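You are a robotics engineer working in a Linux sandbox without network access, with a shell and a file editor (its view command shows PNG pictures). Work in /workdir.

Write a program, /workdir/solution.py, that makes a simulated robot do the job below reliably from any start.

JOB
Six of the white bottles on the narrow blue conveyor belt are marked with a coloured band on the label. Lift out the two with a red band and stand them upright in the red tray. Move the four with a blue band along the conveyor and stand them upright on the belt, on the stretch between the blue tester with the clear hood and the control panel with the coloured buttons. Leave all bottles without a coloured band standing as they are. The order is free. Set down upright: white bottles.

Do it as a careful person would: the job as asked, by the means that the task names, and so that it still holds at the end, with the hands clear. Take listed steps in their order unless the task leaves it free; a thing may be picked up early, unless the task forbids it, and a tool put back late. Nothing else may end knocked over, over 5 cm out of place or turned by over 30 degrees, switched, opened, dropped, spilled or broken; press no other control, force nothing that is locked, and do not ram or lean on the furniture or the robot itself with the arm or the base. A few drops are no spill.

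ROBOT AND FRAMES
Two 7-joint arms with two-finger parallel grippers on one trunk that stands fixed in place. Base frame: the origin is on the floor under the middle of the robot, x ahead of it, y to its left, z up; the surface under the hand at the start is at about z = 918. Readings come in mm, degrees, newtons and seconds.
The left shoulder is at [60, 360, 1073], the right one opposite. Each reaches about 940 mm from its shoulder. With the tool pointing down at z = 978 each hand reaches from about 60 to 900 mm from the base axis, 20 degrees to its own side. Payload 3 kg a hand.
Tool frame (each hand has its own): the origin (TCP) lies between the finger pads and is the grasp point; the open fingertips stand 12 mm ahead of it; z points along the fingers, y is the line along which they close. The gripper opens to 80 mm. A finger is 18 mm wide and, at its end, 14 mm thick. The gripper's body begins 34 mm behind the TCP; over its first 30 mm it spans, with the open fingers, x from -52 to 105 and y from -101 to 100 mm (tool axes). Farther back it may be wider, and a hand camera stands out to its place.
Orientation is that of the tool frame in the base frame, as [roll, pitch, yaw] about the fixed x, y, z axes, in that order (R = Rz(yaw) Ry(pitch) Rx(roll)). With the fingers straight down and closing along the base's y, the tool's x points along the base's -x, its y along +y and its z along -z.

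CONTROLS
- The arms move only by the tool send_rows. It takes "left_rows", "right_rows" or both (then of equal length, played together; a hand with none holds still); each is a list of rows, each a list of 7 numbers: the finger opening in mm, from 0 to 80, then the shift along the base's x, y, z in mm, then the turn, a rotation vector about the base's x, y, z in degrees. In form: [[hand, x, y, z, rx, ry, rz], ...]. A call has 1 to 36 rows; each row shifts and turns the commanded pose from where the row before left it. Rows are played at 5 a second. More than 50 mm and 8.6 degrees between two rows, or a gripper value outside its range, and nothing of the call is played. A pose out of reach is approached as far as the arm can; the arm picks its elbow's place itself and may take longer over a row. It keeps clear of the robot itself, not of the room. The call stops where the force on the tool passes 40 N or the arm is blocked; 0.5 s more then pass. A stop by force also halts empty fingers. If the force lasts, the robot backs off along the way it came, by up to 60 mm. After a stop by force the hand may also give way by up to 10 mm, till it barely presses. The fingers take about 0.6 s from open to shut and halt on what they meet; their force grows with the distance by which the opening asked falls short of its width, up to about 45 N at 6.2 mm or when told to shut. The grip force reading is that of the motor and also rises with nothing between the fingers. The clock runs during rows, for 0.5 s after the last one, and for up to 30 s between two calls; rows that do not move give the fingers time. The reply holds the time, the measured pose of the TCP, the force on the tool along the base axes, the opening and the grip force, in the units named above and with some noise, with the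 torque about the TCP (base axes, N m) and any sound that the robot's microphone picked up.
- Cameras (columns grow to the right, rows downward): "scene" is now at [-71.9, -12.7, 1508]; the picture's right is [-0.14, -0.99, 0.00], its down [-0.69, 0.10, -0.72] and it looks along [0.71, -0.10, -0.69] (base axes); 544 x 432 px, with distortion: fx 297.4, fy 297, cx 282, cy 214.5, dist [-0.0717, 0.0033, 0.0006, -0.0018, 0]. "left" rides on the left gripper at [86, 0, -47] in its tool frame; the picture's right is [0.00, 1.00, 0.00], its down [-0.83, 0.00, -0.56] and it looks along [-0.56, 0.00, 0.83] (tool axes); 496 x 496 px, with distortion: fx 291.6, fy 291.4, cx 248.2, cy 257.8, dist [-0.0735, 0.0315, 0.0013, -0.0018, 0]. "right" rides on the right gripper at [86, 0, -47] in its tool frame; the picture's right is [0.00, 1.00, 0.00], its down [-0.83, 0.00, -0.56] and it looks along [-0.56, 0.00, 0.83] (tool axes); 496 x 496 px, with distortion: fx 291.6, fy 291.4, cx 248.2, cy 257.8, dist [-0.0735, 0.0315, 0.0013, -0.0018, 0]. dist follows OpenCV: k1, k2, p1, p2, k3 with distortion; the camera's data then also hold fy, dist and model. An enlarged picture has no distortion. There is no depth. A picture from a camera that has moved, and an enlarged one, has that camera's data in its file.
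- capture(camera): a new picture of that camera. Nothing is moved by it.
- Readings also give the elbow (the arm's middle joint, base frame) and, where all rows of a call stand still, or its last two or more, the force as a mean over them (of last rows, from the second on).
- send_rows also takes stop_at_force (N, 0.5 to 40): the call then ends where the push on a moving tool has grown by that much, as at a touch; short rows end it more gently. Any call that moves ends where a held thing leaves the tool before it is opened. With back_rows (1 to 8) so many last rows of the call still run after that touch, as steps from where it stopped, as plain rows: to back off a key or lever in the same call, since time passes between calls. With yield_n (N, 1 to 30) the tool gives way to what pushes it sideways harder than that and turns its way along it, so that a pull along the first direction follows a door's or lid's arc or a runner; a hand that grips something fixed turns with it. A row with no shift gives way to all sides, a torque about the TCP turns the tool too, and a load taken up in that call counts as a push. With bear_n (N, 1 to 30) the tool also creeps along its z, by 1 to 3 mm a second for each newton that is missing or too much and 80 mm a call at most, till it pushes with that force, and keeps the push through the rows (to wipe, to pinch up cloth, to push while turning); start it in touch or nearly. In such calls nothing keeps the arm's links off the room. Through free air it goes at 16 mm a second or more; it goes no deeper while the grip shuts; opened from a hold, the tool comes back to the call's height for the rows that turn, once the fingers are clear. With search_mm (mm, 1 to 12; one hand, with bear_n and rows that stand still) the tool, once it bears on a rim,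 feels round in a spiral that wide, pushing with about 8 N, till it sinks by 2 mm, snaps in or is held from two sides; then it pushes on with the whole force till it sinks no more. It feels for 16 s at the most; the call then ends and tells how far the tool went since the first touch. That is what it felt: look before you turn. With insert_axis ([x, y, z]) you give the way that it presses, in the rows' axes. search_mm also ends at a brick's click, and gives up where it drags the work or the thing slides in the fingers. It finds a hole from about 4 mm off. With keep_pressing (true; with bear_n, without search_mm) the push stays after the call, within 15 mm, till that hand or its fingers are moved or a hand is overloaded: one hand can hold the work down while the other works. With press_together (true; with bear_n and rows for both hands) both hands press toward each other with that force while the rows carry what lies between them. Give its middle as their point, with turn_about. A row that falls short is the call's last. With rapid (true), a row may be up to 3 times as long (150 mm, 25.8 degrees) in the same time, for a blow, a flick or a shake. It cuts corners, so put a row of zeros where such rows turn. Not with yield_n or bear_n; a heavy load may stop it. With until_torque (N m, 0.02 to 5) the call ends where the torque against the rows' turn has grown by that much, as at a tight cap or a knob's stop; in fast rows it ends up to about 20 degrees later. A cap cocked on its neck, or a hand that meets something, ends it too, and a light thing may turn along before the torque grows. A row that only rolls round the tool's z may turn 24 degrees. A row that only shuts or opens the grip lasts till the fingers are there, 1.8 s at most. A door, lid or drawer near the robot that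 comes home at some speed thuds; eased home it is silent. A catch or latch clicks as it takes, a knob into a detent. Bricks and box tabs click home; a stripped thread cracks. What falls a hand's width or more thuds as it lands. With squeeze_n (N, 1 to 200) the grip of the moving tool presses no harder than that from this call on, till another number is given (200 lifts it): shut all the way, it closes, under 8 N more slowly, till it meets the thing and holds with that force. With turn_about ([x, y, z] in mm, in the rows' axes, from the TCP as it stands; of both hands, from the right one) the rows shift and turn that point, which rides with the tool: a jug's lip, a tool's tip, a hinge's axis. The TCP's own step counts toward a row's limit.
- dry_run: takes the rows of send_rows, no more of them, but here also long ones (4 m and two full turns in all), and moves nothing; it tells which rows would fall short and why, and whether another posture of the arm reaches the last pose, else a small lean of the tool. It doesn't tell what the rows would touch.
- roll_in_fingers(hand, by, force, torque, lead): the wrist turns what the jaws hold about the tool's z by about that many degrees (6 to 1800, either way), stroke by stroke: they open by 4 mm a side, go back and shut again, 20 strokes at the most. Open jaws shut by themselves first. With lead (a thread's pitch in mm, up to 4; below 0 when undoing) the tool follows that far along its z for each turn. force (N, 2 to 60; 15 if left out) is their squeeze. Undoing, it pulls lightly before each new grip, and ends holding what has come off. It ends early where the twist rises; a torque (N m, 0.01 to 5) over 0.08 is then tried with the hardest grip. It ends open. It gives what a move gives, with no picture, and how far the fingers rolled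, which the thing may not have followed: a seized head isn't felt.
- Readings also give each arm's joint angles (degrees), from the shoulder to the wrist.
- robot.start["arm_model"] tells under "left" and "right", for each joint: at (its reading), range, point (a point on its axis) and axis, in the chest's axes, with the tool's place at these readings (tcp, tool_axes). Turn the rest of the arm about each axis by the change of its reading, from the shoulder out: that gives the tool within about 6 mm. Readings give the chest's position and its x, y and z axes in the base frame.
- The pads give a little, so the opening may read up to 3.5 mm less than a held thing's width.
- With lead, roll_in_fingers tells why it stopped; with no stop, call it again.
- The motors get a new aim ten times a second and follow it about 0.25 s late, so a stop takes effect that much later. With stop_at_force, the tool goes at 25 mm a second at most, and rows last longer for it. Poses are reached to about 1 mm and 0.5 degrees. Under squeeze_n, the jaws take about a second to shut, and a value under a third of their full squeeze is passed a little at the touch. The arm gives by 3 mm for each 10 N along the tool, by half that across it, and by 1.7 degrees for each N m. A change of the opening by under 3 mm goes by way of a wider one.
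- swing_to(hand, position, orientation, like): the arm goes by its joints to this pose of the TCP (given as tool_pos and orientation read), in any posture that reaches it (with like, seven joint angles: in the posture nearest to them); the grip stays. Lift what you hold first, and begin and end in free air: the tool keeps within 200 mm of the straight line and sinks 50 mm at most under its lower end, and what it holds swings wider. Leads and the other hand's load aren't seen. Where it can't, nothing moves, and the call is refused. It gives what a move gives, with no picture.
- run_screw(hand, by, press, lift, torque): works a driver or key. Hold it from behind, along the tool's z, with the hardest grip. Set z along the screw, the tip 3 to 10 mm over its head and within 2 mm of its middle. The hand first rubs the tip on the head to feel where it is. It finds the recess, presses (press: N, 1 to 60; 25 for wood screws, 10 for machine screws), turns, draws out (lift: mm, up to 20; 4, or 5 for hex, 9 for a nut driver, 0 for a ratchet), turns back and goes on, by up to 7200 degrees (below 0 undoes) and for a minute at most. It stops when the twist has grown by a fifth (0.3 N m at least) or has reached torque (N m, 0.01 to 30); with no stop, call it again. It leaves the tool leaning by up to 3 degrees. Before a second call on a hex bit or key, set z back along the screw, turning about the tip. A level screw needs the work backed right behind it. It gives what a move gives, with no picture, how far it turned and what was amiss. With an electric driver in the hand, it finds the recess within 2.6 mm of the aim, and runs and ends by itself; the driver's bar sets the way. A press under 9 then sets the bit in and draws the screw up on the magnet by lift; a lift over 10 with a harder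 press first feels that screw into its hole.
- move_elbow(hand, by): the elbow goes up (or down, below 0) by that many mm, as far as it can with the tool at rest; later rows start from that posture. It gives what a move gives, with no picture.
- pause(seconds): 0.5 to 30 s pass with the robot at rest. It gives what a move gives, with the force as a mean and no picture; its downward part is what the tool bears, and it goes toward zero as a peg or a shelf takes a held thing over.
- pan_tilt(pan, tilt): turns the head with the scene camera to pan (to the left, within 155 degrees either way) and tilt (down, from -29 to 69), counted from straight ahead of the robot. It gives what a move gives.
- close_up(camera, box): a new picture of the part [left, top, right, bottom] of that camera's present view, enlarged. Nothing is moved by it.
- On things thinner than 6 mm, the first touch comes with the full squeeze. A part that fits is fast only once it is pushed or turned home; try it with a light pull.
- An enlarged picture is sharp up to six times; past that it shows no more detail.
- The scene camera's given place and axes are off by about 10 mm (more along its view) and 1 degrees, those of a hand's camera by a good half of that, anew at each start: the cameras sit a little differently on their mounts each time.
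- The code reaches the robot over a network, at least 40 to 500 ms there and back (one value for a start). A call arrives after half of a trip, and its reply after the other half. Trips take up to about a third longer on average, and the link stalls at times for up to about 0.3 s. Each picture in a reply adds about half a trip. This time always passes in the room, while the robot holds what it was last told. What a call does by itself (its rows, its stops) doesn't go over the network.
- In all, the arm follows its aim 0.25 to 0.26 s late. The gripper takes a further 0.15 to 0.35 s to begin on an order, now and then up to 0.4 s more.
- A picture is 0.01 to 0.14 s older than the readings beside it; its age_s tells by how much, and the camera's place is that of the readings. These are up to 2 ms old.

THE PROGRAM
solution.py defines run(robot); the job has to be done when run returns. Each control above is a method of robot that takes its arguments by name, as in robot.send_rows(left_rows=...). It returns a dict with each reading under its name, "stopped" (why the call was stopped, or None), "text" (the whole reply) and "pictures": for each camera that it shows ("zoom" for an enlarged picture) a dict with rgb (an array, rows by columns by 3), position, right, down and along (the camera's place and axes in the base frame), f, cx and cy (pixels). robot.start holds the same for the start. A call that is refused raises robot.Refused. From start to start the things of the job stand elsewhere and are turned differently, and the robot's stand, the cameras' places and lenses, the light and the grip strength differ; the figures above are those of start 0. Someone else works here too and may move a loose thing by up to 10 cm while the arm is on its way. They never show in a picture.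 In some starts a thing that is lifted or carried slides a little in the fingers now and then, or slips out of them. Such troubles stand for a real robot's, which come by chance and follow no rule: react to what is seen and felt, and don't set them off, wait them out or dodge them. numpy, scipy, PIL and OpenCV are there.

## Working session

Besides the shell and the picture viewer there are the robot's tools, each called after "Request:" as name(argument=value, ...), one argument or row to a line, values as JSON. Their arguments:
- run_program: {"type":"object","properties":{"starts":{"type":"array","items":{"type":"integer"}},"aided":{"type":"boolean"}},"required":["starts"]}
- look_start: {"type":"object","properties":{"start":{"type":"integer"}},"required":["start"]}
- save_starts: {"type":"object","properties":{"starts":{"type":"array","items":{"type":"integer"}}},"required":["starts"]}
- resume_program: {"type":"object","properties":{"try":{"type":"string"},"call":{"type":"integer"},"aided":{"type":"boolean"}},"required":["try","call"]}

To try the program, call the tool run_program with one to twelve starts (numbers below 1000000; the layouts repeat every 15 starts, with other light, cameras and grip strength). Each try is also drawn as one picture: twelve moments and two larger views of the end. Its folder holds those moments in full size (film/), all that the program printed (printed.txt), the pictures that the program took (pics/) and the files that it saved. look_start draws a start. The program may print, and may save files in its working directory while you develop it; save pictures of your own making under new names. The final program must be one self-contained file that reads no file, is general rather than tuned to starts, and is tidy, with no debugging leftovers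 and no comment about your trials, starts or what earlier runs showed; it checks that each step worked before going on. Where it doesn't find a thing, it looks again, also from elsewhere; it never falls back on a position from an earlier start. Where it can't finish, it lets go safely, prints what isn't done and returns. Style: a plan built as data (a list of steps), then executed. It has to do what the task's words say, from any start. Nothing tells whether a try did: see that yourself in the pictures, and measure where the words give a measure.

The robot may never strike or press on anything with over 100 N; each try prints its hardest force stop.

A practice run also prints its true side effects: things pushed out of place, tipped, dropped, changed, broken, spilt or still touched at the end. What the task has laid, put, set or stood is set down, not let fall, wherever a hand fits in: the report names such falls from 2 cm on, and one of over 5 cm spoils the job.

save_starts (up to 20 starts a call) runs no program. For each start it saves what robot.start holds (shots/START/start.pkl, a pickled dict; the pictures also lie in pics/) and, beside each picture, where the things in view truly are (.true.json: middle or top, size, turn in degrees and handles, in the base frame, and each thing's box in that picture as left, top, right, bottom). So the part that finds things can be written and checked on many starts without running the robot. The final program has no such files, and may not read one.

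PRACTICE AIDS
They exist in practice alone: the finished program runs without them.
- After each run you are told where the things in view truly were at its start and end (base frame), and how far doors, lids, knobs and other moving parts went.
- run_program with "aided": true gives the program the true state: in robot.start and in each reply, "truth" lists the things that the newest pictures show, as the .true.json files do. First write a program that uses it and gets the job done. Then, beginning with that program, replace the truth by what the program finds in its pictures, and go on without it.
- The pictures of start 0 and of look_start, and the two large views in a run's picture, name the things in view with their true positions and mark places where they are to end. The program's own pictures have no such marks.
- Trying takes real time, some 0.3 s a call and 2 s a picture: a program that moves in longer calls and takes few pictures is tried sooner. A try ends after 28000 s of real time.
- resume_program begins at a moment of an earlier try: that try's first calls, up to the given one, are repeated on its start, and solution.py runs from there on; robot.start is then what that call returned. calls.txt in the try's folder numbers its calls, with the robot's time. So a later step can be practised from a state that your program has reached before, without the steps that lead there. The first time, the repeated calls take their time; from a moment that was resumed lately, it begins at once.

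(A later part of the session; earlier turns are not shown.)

```bash
cd /workdir; ls; wc -l src/*.py; cat dev/build.sh; cat dev/tail.py; cat src/p1_head.py src/p2_view.py
```

```text
dev
pics
runs
shots
solution.py
src
start0
   66 src/p1_head.py
  358 src/p2_view.py
  295 src/p3_world.py
  289 src/p4_paths.py
  110 src/p5_arm.py
  447 src/p6_job.py
 1565 total
#!/bin/bash
# build.sh [mode [state.json]]
cd /workdir; cat src/p*.py > solution.py
if [ -n "$1" ]; then sed "s/@MODE@/$1/" dev/tail.py >> solution.py; echo "_STATE = $( [ -n "$2" ] && cat $2 || echo None )" >> solution.py; fi
python3 -c "import ast;ast.parse(open('solution.py').read())" && wc -l solution.py


# ======== development logging ========
import pickle as _pk, traceback as _tb, time as _time
_MODE = "@MODE@"
_print = print
_FULL = []
def print(*a):
    line = ' '.join(map(str, a)); _FULL.append(line)
    if not any(k in line for k in (' pick_up ', ' let_go ', ' bring ', 'MAP', ' inspect ', 'free_hands')): _print(line[:210])
_real_run = run
_LOG = []
_LAST = {}
class _Rec:
    def __init__(s, r):
        s.r = r; s.start = r.start; s.Refused = r.Refused
    def __getattr__(s, n):
        f = getattr(s.r, n)
        def g(**k):
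            rep = f(**k)
            _LOG.append((n, k, {a: ({c: {x: y for x, y in p.items() if x != 'rgb'} for c, p in b.items()} if a == 'pictures' else b) for a, b in rep.items()}))
            _LAST.update({a: b for a, b in rep.items() if a in ('clock',)})
            if rep.get('stopped') and k.get('stop_at_force') != 3:
                h = 'left' if 'left_rows' in k else 'right'
                print(f"      #{len(_LOG)} stop: {rep['stopped']} | {rep.get(h+'_tool_pos')} w={rep.get(h+'_grip_width')} F={rep.get(h+'_wrist_force')}")
            for line in rep['text'].splitlines():
                if 'sound' in line or 'heard' in line or 'would fall' in line: print(f"      #{len(_LOG)}", line[:200])
            return rep
        return g
def _fmt(a):
    if isinstance(a, Bottle): return f"{a.band}@{np.round(a.xy,1).tolist()}"
    if isinstance(a, Arm): return f"{a.hand}@{np.round(a.pose.position,1).tolist()} w={a.width}"
    if isinstance(a, Carry): return f"carry({a.hand} cost={a.cost:.1f} lean={a.lean:.0f} yaw={a.yaws[0]}->{a.yaws[-1]} to={a.places[-1].round().tolist()} zmax={a.places[:,2].max():.0f})"
    if isinstance(a, Fallen): return f"fallen {a.band} mid={a.point(46).round(1).tolist()} head={heading(a.axis):.0f} up={a.axis[2]:.2f}"
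    if isinstance(a, Pose): return f"pose({a.position.round(1).tolist()} yaw={a.yaw:.0f} lean={a.lean:.0f})"
    if isinstance(a, np.ndarray): return str(a.round().tolist())
    return '' if callable(a) else str(a)
def _trace(name):
    f = getattr(Job, name)
    def g(s, *a, **k):
        print(f"  #{len(_LOG)} t={_LAST.get('clock')} {name}", *map(_fmt, a))
        try: return f(s, *a, **k)
        except (Trouble, SystemExit): raise
        except Exception:
            print('CRASH', _tb.format_exc()); raise
    setattr(Job, name, g)
for _n in ('search', 'inspect', 'bring', 'pick_up', 'let_go', 'free_hands', 'stand_up', 'find_fallen', 'hold_upright'):
    if hasattr(Job, _n): _trace(_n)
def _dump(job):
    w = job.world
    print('MAP belt', w.belt, 'tester', w.tester_y, 'panel', w.panel_y, 'tray', w.tray)
    print('MAP', [_fmt(b) for b in w.marked()], len(w.bottles))
    print('MAP mounts', [a.mount.round(2).tolist() for a in job.arms.values()], job.scene_mount.round(2).tolist())
_plan = Job.make_plan
def _plan2(s):
    if s.surveyed and s.last_place is not None:
        w = s.world; f = lambda v: np.round(v, 2).tolist()
        d = dict(mounts=[f(a.mount) for a in s.arms.values()], scene=f(s.scene_mount), belt=f([*w.belt.origin, w.belt.angle]), tray=f([*w.tray.origin, w.tray.angle]),
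                 ends=f([w.tester_y, w.panel_y]), last=f(s.last_place), bottles=[[*f(b.xy), b.band] for b in w.bottles])
        open(f'state_{len(_LOG)}.txt', 'w').write(repr(d))
    return _plan(s)
Job.make_plan = _plan2
_survey = Job.survey
_fh = find_hanging
def find_hanging(view, band, grip, yaw):
    foot, axis, sh = r = _fh(view, band, grip, yaw)
    F = at_height(unit(np.array([yaw, yaw + 90])), 0.0); c = foot + CAP_H * axis - grip
    d = np.r_[-c[2], F @ c, np.degrees(np.arcsin(F @ axis))]
    if np.abs(d).max() > 5.5 or sh.mean() < 0.68: print(f"      #{len(_LOG)} HANG slide/off/tilt {d.round(1).tolist()} shares {sh.round(2).tolist()} at {grip.round().tolist()}")
    return r
_mt = World.move_tray
def _mt2(s, t):
    print(f"      #{len(_LOG)} TRAY MOVED", s.tray, t); _mt(s, t)
World.move_tray = _mt2
def _survey2(s, _):
    if _STATE:
        w = s.world; d = _STATE
        for a, m in zip(s.arms.values(), d['mounts']): a.mount[:] = m
        s.scene_mount[:] = d['scene']; w.belt = Frame(np.array(d['belt'][:2]), d['belt'][2]); w.tray = Frame(np.array(d['tray'][:2]), d['tray'][2])
        w.tester_y, w.panel_y = d['ends']; s.last_place = np.array(d['last']); s.surveyed = True
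        for x, y, band in d['bottles']:
            w.bottles.append(Bottle(np.array([x, y]), 2.0)); w.bottles[-1].votes[band] = 1.0
        s.from_head()
        return
    try: _survey(s, _)
    finally: _dump(s)
    if _MODE == 'survey': raise SystemExit
Job.survey = _survey2
def run(robot):
    try:
        _real_run(_Rec(robot))
    except SystemExit:
        pass
    except Exception:
        _tb.print_exc(); print(_tb.format_exc())
    finally:
        _pk.dump(_LOG, open('log.pkl', 'wb')); _pk.dump({k: v for k, v in robot.start.items() if k != 'pictures'}, open('start.pkl', 'wb'))
        print('END', len(_LOG)); open('full.txt', 'w').write('\n'.join(_FULL) + '\n')
"""Sort the banded bottles: red ones into the red tray, blue ones onto the belt's free stretch.

The cameras build a map of bottles, belt, tester, panel and tray. From the map a plan (a list of
steps) is made and executed. Every step is checked; when one fails, the robot looks again and
plans anew. Lengths are in mm, angles in degrees, places in the base frame.
"""
from collections import Counter, namedtuple
from dataclasses import dataclass, field
from functools import lru_cache

import cv2
import numpy as np
from scipy import ndimage, sparse
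from scipy.optimize import least_squares
from scipy.sparse.csgraph import dijkstra
from scipy.spatial.transform import Rotation

WANTED = {"red": 2, "blue": 4}
BAND_STRENGTH = {"red": (0.2, 0.5), "blue": (0.08, 0.3)}     # from a tint on white paper to the band's own colour

# Heights of the surfaces, and the bottle's measures above its foot.
BENCH_Z, BELT_Z, TRAY_Z = 918.0, 920.0, 921.0
BODY_R, CAP_R = 17.5, 14.0
BAND_H, SHOULDER_H, CAP_H, TOP_H = 31.0, 76.0, 88.5, 96.0
TRAY_HALF, TRAY_RIM_Z = np.array([100.0, 70.0]), 953.0
BELT_HALF = 29.0

# The part of the room that is mapped: lower corner and size.
AREA_MIN, AREA_SIZE = np.array([80.0, -760.0]), (1100, 1520)

UP = np.array([0.0, 0.0, 1.0])


class Trouble(Exception):
    """A step did not work out; the robot has to look again."""


def unit(angle):
    return np.stack([np.cos(np.radians(angle)), np.sin(np.radians(angle))], -1)


def normed(vectors):
    return vectors / (np.linalg.norm(vectors, axis=-1, keepdims=True) + 1e-9)


def heading(vector):
    return np.degrees(np.arctan2(vector[..., 1], vector[..., 0]))


def at_height(xy, z):
    xy = np.asarray(xy, float)
    return np.concatenate([xy[..., :2], np.broadcast_to(np.asarray(z, float)[..., None], xy.shape[:-1] + (1,))], -1)


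def distance(a, b):
    return np.linalg.norm(np.asarray(a)[..., :2] - np.asarray(b)[..., :2], axis=-1)


def grid(*axes):
    return np.stack(np.meshgrid(*axes, indexing="ij"), -1)


def area_grid(step):
    return AREA_MIN + grid(np.arange(0, AREA_SIZE[0], step), np.arange(0, AREA_SIZE[1], step))


# ---------------------------------------------------------------- pictures

class View:
    """One picture with its camera. `mount` is the camera's shared, still changing correction."""

    def __init__(self, picture, mount, hidden_by=()):
        self.mount = mount
        self.given_position = np.array(picture["position"], float)
        self.given_axes = Rotation.from_matrix([picture[k] for k in ("right", "down", "along")]).as_matrix()
        self.focal = np.array([picture["f"], picture.get("fy", picture["f"])])
        self.centre = np.array([picture["cx"], picture["cy"]])
        self.lens = np.array(picture.get("dist", np.zeros(5)), float)
        self.size = np.array(picture["rgb"].shape[1::-1])
        self.hidden_by = hidden_by
        level, red, green = balance(picture["rgb"])
        self.bright = level / max(np.percentile(level, 60), 40)
        self.gold = goldness(level, red, green) * ramp(self.bright, 0.3, 0.5)
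        self.red = np.minimum(red, red - green)
        self.blue = np.minimum(-red, -green)
        self.green = np.minimum(green, green - red)
        self.caps = []

    @property
    def position(self):
        return self.given_position + self.mount[3:] @ self.given_axes

    @property
    def axes(self):
        return Rotation.from_rotvec(self.mount[:3], degrees=True).as_matrix() @ self.given_axes

    def project(self, points):
        local = (np.asarray(points, float) - self.position) @ self.axes.T
        depth = np.maximum(local[..., 2], 1.0)
        x, y = np.clip(local[..., 0] / depth, -1.4, 1.4), np.clip(local[..., 1] / depth, -1.4, 1.4)
        k1, k2, p1, p2, k3 = self.lens
        r2 = x * x + y * y
        radial = 1 + r2 * (k1 + r2 * (k2 + r2 * k3))
        bent = [x * radial + 2 * p1 * x * y + p2 * (r2 + 2 * x * x),
                y * radial + 2 * p2 * x * y + p1 * (r2 + 2 * y * y)]
        return np.stack(bent, -1) * self.focal + self.centre

    def locate(self, pixel, z):
        """The point at height z that a pixel shows."""
        flat = cv2.undistortPoints(((pixel - self.centre) / self.focal).reshape(1, 1, 2), np.eye(3), self.lens)
        ray = np.append(flat.ravel(), 1.0) @ self.axes
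        return self.position + ray * (z - self.position[2]) / ray[2]

    def scale(self, point):
        """Pixels for each mm at a point."""
        return self.focal[0] / max((point - self.position) @ self.axes[2], 1.0)

    def steepness(self, point):
        """The sine of the angle by which the camera looks down on a point."""
        return normed(self.position - point)[2]

    def open_mask(self):
        """Where the picture shows the room, not the robot's own fingers or their load."""
        mask = np.ones(self.size[::-1], np.float32)
        for corners in self.hidden_by:
            cv2.fillConvexPoly(mask, cv2.convexHull(self.project(corners).astype(np.int32)), 0)
        return mask

    def read(self, image, points):
        return pixels(image, self.project(points))

    def shows(self, points):
        return self.read(self.open_mask(), points) > 0.99


def pixels(image, where):
    return ndimage.map_coordinates(image, [where[..., 1], where[..., 0]], order=1, cval=0.0)


def balance(rgb):
    """Brightness, and the log ratios of red and of green to blue, each against grey of that brightness."""
    smooth = cv2.GaussianBlur(rgb.astype(np.float32), (0, 0), 0.7) + 12
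    level = smooth[..., 1]
    ratios = np.log(smooth[..., :2] / smooth[..., 2:])
    some_level, some = level[::3, ::3].ravel(), ratios[::3, ::3].reshape(-1, 2)
    grey = (some_level > 70) & (np.abs(some + [0.12, 0.06]) < [0.3, 0.16]).all(1)
    if grey.sum() > 200:
        shade = np.stack([np.ones_like(some_level), 1 - some_level / 267], -1)[grey]
        weight = np.ones(len(shade))
        for _ in range(6):
            root = np.sqrt(weight)[:, None]
            cast = np.linalg.lstsq(shade * root, some[grey] * root, rcond=None)[0]
            weight = 1 / (1 + (np.linalg.norm(some[grey] - shade @ cast, axis=1) / 0.04) ** 2)
        ratios = ratios - cast[0] - (1 - np.maximum(level, 110) / 267)[..., None] * cast[1]
    ratios = ratios.astype(np.float32)
    return level - 12, ratios[..., 0], ratios[..., 1]


def goldness(level, red, green):
    """0 to 1. Colour fades toward white, so bright pixels count more and glints within gold are filled."""
    yellow = np.minimum(red, green) - np.maximum(np.abs(red - green) - 0.15, 0)
    gold = ramp(yellow / np.clip((262 - level) / 95, 0.28, 1), 0.03, 0.17)
    return np.where(ndimage.binary_fill_holes(gold > 0.5) & (level > 215), 1, gold).astype(np.float32)


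def ramp(values, low, high):
    return np.clip((values - low) / (high - low), 0, 1)


def side_points(view, xy, floor, heights, radius=BODY_R):
    """Points on a standing bottle's side that faces the camera, one row for each height."""
    around = xy + radius * unit(heading(view.position[:2] - xy) + np.linspace(-45, 45, 9))
    return np.array([at_height(around, floor + h) for h in heights])


def cap_outline(view, middle):
    """Evenly spaced pixels on a standing cap's outline, and their outward normals."""
    ring = at_height(unit(np.arange(0, 360, 10)), 0.0)
    rims = np.vstack([middle + ring * r + UP * h for r, h in ((CAP_R, -7.5), (CAP_R, 5.5), (CAP_R - 1.5, 7.3))])
    hull = cv2.convexHull(view.project(rims).astype(np.float32)).reshape(-1, 2)
    hull = np.vstack([hull, hull[:1]])
    run = np.r_[0, np.cumsum(np.linalg.norm(np.diff(hull, axis=0), axis=1))]
    even = np.linspace(0, run[-1], 40, endpoint=False)
    outline = np.stack([np.interp(even, run, hull[:, k]) for k in (0, 1)], -1)
    normals = normed((np.roll(outline, -1, 0) - np.roll(outline, 1, 0))[:, ::-1] * [1, -1])
    return outline, normals * np.sign(((outline - outline.mean(0)) * normals).sum())


def fit_cap(view, gold, visible, middle):
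    """Moves a cap's outline onto the edge of the gold patch. Gives its middle and the share that fits."""
    for span in (8.0, 5.0, 3.0, 3.0):
        outline, normals = cap_outline(view, middle)
        scale = view.scale(middle)
        offsets = np.linspace(-span, span, 41) * scale
        probes = outline[:, None] + normals[:, None] * offsets[:, None]
        profile = pixels(gold, probes)
        fall = -ndimage.gaussian_filter1d(profile, 2, axis=1, order=1, mode="nearest")
        edge = offsets[fall.argmax(1)]
        strength = ramp(profile[:, :20].max(1) - profile[:, 20:].min(1), 0.2, 0.6)
        strength *= (np.abs(edge) < offsets[-1]) * (pixels(visible, probes[:, 20]) > 0.99)
        weight = strength
        for _ in range(5):
            stiffness = normals.T @ (normals * weight[:, None]) + 0.05 * np.eye(2)
            shift = np.linalg.solve(stiffness, normals.T @ (weight * edge))
            miss = (edge - normals @ shift) / max(scale, 0.8)
            weight = strength / (1 + (miss / (0.25 * span)) ** 2)
        middle = view.locate(view.project(middle) + shift, middle[2])
    return middle, float(np.mean(strength * (np.abs(miss) < 1.5)))


Cap = namedtuple("Cap", "pixel fit")


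def gold_spots(view, z):
    """Places at height z where a gold patch of about a cap's size shows, steeply and large enough."""
    places = at_height(area_grid(2.5), z)
    plan = view.read(view.gold * view.open_mask(), places).astype(np.float32)
    blob = cv2.GaussianBlur(plan, (0, 0), 3.0) - cv2.GaussianBlur(plan, (0, 0), 8.0)
    spots = places[(blob == ndimage.maximum_filter(blob, 7)) & (blob > 0.12)]
    return [spot for spot in spots if view.scale(spot) > 0.55 and view.steepness(spot) > 0.38]


def find_caps(view):
    """Finds the gold caps of standing bottles and keeps them in view.caps."""
    gold, visible = view.gold, view.open_mask()
    found = []
    for middle in gold_spots(view, BELT_Z + CAP_H):
        middle, fit = fit_cap(view, gold, visible, middle)
        outline, _ = cap_outline(view, middle)
        inside = view.project(middle) + (outline - view.project(middle)) * np.array([0.35, 0.7])[:, None, None]
        beyond_doubt = fit > 0.8 and view.scale(middle) > 1.5
        if fit > 0.5 and pixels(gold, inside).mean() > 0.55 and (beyond_doubt or has_shoulder(view, middle)):
            found.append((fit, middle))
    kept = []
    for fit, middle in sorted(found, key=lambda cap: -cap[0]):
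        if all(distance(middle, other) > 25 for _, other in kept):
            kept.append((fit, middle))
    view.caps = [Cap(view.project(middle), fit) for fit, middle in kept]


def has_shoulder(view, middle):
    """Whether dark glass shows under a cap, as far as the view can tell."""
    if distance(view.position, middle) < 0.25 * (view.position - middle)[2]:
        return True
    glass = side_points(view, middle[:2], middle[2] - CAP_H, (69, 71), BODY_R - 1)
    seen = view.shows(glass)
    return seen.sum() < 4 or np.percentile(view.read(view.bright, glass)[seen], 25) < 0.5


class Likeness:
    """Tells how well a view agrees with a whole bottle in any pose, part by part."""
    PARTS = (("paper", BODY_R, (8, 12, 16, 20, 23.2)), ("band", BODY_R, (24.8, 26.5, 35.5, 37.2)),
             ("paper", BODY_R, (38.8, 42, 45, 48, 52, 56, 61, 66.2)), ("glass", 16.5, (67.8, 69.5)), ("cap", CAP_R - 0.5, (82.5, 86.5, 90.5, 94.5)))
    INSIDE, OUTSIDE = np.array([-0.95, -0.7, -0.35, 0, 0.35, 0.7, 0.95]), np.array([-1.07, 1.07])

    def __init__(self, view, band):
        self.view = view
        light = ramp(view.bright * np.exp(np.maximum(np.maximum(view.red, view.blue), 0)), 0.3, 0.55)
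        coloured = ramp(getattr(view, band), *BAND_STRENGTH[band]) * light
        colours = {"paper": light * (1 - coloured) * (1 - view.gold), "band": coloured, "glass": 1 - light,
                   "cap": np.maximum(view.gold, 0.4 * light)}
        visible = view.open_mask() > 0
        self.colours = {part: cv2.GaussianBlur(np.where(visible, image, 0.4).astype(np.float32), (0, 0), 1.0)
                        for part, image in colours.items()}

    @staticmethod
    def convinces(shares):
        return (shares > [0.75, 0.4, 0.85, 0.2, 0.3]).all(-1)

    def __call__(self, feet, axes):
        side = normed(np.cross(axes, self.view.position - feet))
        across = np.r_[self.INSIDE, self.OUTSIDE][:, None]
        around = side[:, None] * across + np.cross(side, axes)[:, None] * np.sqrt(np.maximum(1 - across ** 2, 0))
        shares = []
        for part, radius, heights in self.PARTS:
            middles = feet[:, None] + axes[:, None] * np.array(heights)[:, None]
            seen = self.view.read(self.colours[part], middles[:, :, None] + radius * around[:, None]).mean(1)
            shares.append(seen[:, :-2].mean(1) - (0.3 * seen[:, -2:].mean(1) if part in ("glass", "cap") else 0))
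        return np.stack(shares, -1)


def fit_bottle(judges, foot, axis, shifts, tilts, toll=lambda caps: 0):
    """Shifts a bottle along `shifts` and tilts it about its cap toward `tilts` till it matches the views best."""
    moves = np.array([[*shift, 0, 0, 0] for shift in shifts] + [[0, 0, 0, *tilt] for tilt in tilts], float)
    steps = grid(*[[0, -1, 1]] * len(moves)).reshape(-1, len(moves)) @ moves
    cap = foot + CAP_H * axis
    for size in (4.0, 2.0, 1.0, 0.5):
        for _ in range(6):
            caps, axes = cap + size * steps[:, :3], normed(axis + size * steps[:, 3:] / 55)
            best = (sum(judge(caps - CAP_H * axes, axes).mean(1) for judge in judges) - toll(caps)).argmax()
            cap, axis = caps[best], axes[best]
            if best == 0:
                break
    foot = cap - CAP_H * axis
    return foot, axis, np.array([judge(foot[None], axis[None])[0] for judge in judges])


def find_hanging(view, band, grip, yaw):
    """Foot, axis and fit of a bottle that hangs by its cap at `grip`; it may have slid down and swung."""
    judge, flat = Likeness(view, band), at_height(unit(np.array([yaw, yaw + 90])), 0.0)
    tried = grid(np.arange(0, 21, 2.5), np.arange(-0.8, 0.81, 0.08), np.arange(-0.4, 0.41, 0.08)).reshape(-1, 3)
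    axes = normed(UP + tried[:, 1:] @ flat)
    feet = grip - UP * tried[:, :1] - CAP_H * axes
    fits = [fit_bottle([judge], feet[k], axes[k], [UP, *flat], flat, lambda caps: (distance(caps, grip) / 45) ** 2)
            for k in np.argsort(-judge(feet, axes).mean(1))[:2]]
    foot, axis, shares = max(fits, key=lambda fit: fit[2].mean())
    return foot, axis, shares[0]


def guess_lying(judge, known, floor):
    """Rough feet and axes of bottles that may lie in a view: a coloured band, paper round it, then glass."""
    view, places = judge.view, at_height(area_grid(4), BELT_Z + 2 * BODY_R - 2)
    plan = {part: ndimage.uniform_filter(view.read(image, places), 2) for part, image in judge.colours.items()}
    bands = places[(plan["band"] > 0.4) & (distance(places, view.position) < 420)]
    for other in known:
        bands = bands[distance(bands, other) > 27]
    axes = at_height(unit(np.arange(0, 360, 10)), 0.0)

    def share(part, heights):
        probes = bands[:, None, None] + axes[:, None] * (np.array(heights) - BAND_H)[:, None]
        return cells(plan[part], probes, 4)

    scores = share("paper", (15, 47, 58)).min(-1) * share("glass", (70, 74)).max(-1) * (0.5 + share("cap", (86, 92)).max(-1))
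    guesses = []
    for k in np.argsort(-scores.max(1, initial=0))[:150]:
        if scores[k].max() > 0.15 and all(distance(bands[k], other) > 22 for other, _ in guesses):
            guesses.append((bands[k], axes[scores[k].argmax()]))
    return [(at_height(band - BAND_H * axis, floor(band) + BODY_R), axis) for band, axis in guesses[:8]]


def find_lying(views, band, known, floor):
    """Foot and axis of a lying bottle with this band, or None. `known` are places of other bottles."""
    judges, found = [Likeness(view, band) for view in views], []
    for judge in judges[-2:]:
        for foot, axis in guess_lying(judge, known, floor):
            foot, axis, shares = fit_bottle(judges, foot, axis, np.eye(3)[:2], [np.cross(UP, axis)])
            if len(views) > 1 and shares.mean() > 0.55:
                propped = fit_bottle(judges, foot, axis, np.eye(3), [np.cross(UP, axis), UP])
                if propped[2].mean() > shares.mean() + 0.04 and propped[0][2] + max(propped[1][2], 0) * CAP_H > foot[2] + 6:
                    foot, axis, shares = propped
            if Likeness.convinces(shares).sum() >= min(len(views), 2) and abs(axis[2]) < 0.7:
                found.append((shares.mean(), foot, axis))
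    return max(found, key=lambda fit: fit[0])[1:] if found else None


def find_pads(views, expected):
    """Pixels of the two finger pads: the dark patches that stay put while the room moves behind them."""
    lightest = np.max([view.bright for view in views], axis=0)
    dark = ndimage.binary_opening(lightest < 0.52, iterations=4)
    labels, count = ndimage.label(dark)
    patches = [np.argwhere(labels == k)[:, ::-1] for k in range(1, count + 1)]
    middles = [patch.mean(0) for patch in patches if 1500 < len(patch) < 6000]
    found = [[m for m in middles if np.linalg.norm(m - pixel) < 70] for pixel in views[0].project(expected)]
    return np.array([near[0] for near in found]) if all(len(near) == 1 for near in found) else None


def adjust(mount, misses):
    """Sets a camera's mount so that misses() becomes small. Gives the typical miss that is left."""
    def all_misses(correction):
        mount[:] = correction
        return np.r_[correction / [1.0, 1.0, 1.0, 12, 12, 20], misses()]

    best = least_squares(all_misses, mount.copy(), loss="soft_l1", f_scale=0.7, x_scale=[1, 1, 1, 5, 5, 5]).x
    return np.median(np.abs(all_misses(best)[6:]))


def calibrate_hand(views, pads):
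    """Corrects a hand camera, so that it sees its own pads in place and its views agree on the caps."""
    pad_pixels = find_pads(views, pads)

    def pad_misses():
        return np.zeros(0) if pad_pixels is None else (views[0].project(pads) - pad_pixels).ravel() / 4

    def cap_misses():
        misses = []
        for track in tracks:
            places = np.array([view.locate(pixel, BELT_Z + CAP_H)[:2] for view, pixel, _ in track])
            trust = np.array([[min(view.scale(place), 1.4) ** 1.5] for view, _, place in track])
            misses.append(((places - (places * trust ** 2).sum(0) / (trust ** 2).sum()) * trust).ravel())
        return np.concatenate(misses)

    if pad_pixels is not None:
        adjust(views[0].mount, pad_misses)
    for gate in (18.0, 6.0):
        sightings = [(view, cap.pixel, view.locate(cap.pixel, BELT_Z + CAP_H))
                     for view in views for cap in view.caps if cap.fit > 0.7]
        tracks = []
        for sighting in sorted(sightings, key=lambda s: -s[0].scale(s[2])):
            near = [track for track in tracks if distance(track[0][2], sighting[2]) < gate]
            if near:
                near[0].append(sighting)
            else:
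                tracks.append([sighting])
        tracks = [track for track in tracks if len(track) > 1]
        if sum(len(track) - 1 for track in tracks) < 5:
            return False
        left_over = adjust(views[0].mount, lambda: np.r_[pad_misses(), cap_misses()])
    return left_over < 0.6


def calibrate_scene(views, known):
    """Corrects the scene camera, so that it sees the known caps in their places."""
    sightings = [(view, cap.pixel) for view in views for cap in view.caps]
    if len(sightings) < 5 or len(known) < 5:
        return False

    def offsets():
        return known[None, :, :2] - np.array([view.locate(pixel, BELT_Z + CAP_H)[:2] for view, pixel in sightings])[:, None]

    shifts = offsets().reshape(-1, 2)
    shifts = shifts[np.linalg.norm(shifts, axis=1) < 90]
    if not len(shifts):
        return False
    shift = max(shifts, key=lambda s: np.exp(-(distance(shifts, s) / 9) ** 2).sum() - np.linalg.norm(s) / 40)
    for gate in (14.0, 8.0):
        gaps = distance(offsets(), shift)
        pairs = [(view, pixel, known[row.argmin()]) for (view, pixel), row in zip(sightings, gaps) if row.min() < gate]
        if len(pairs) < 5:
            return False
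        left_over = adjust(views[0].mount, lambda: np.concatenate([v.project(cap) - pixel for v, pixel, cap in pairs]))
        shift = np.zeros(2)
    return left_over < 1.5
```

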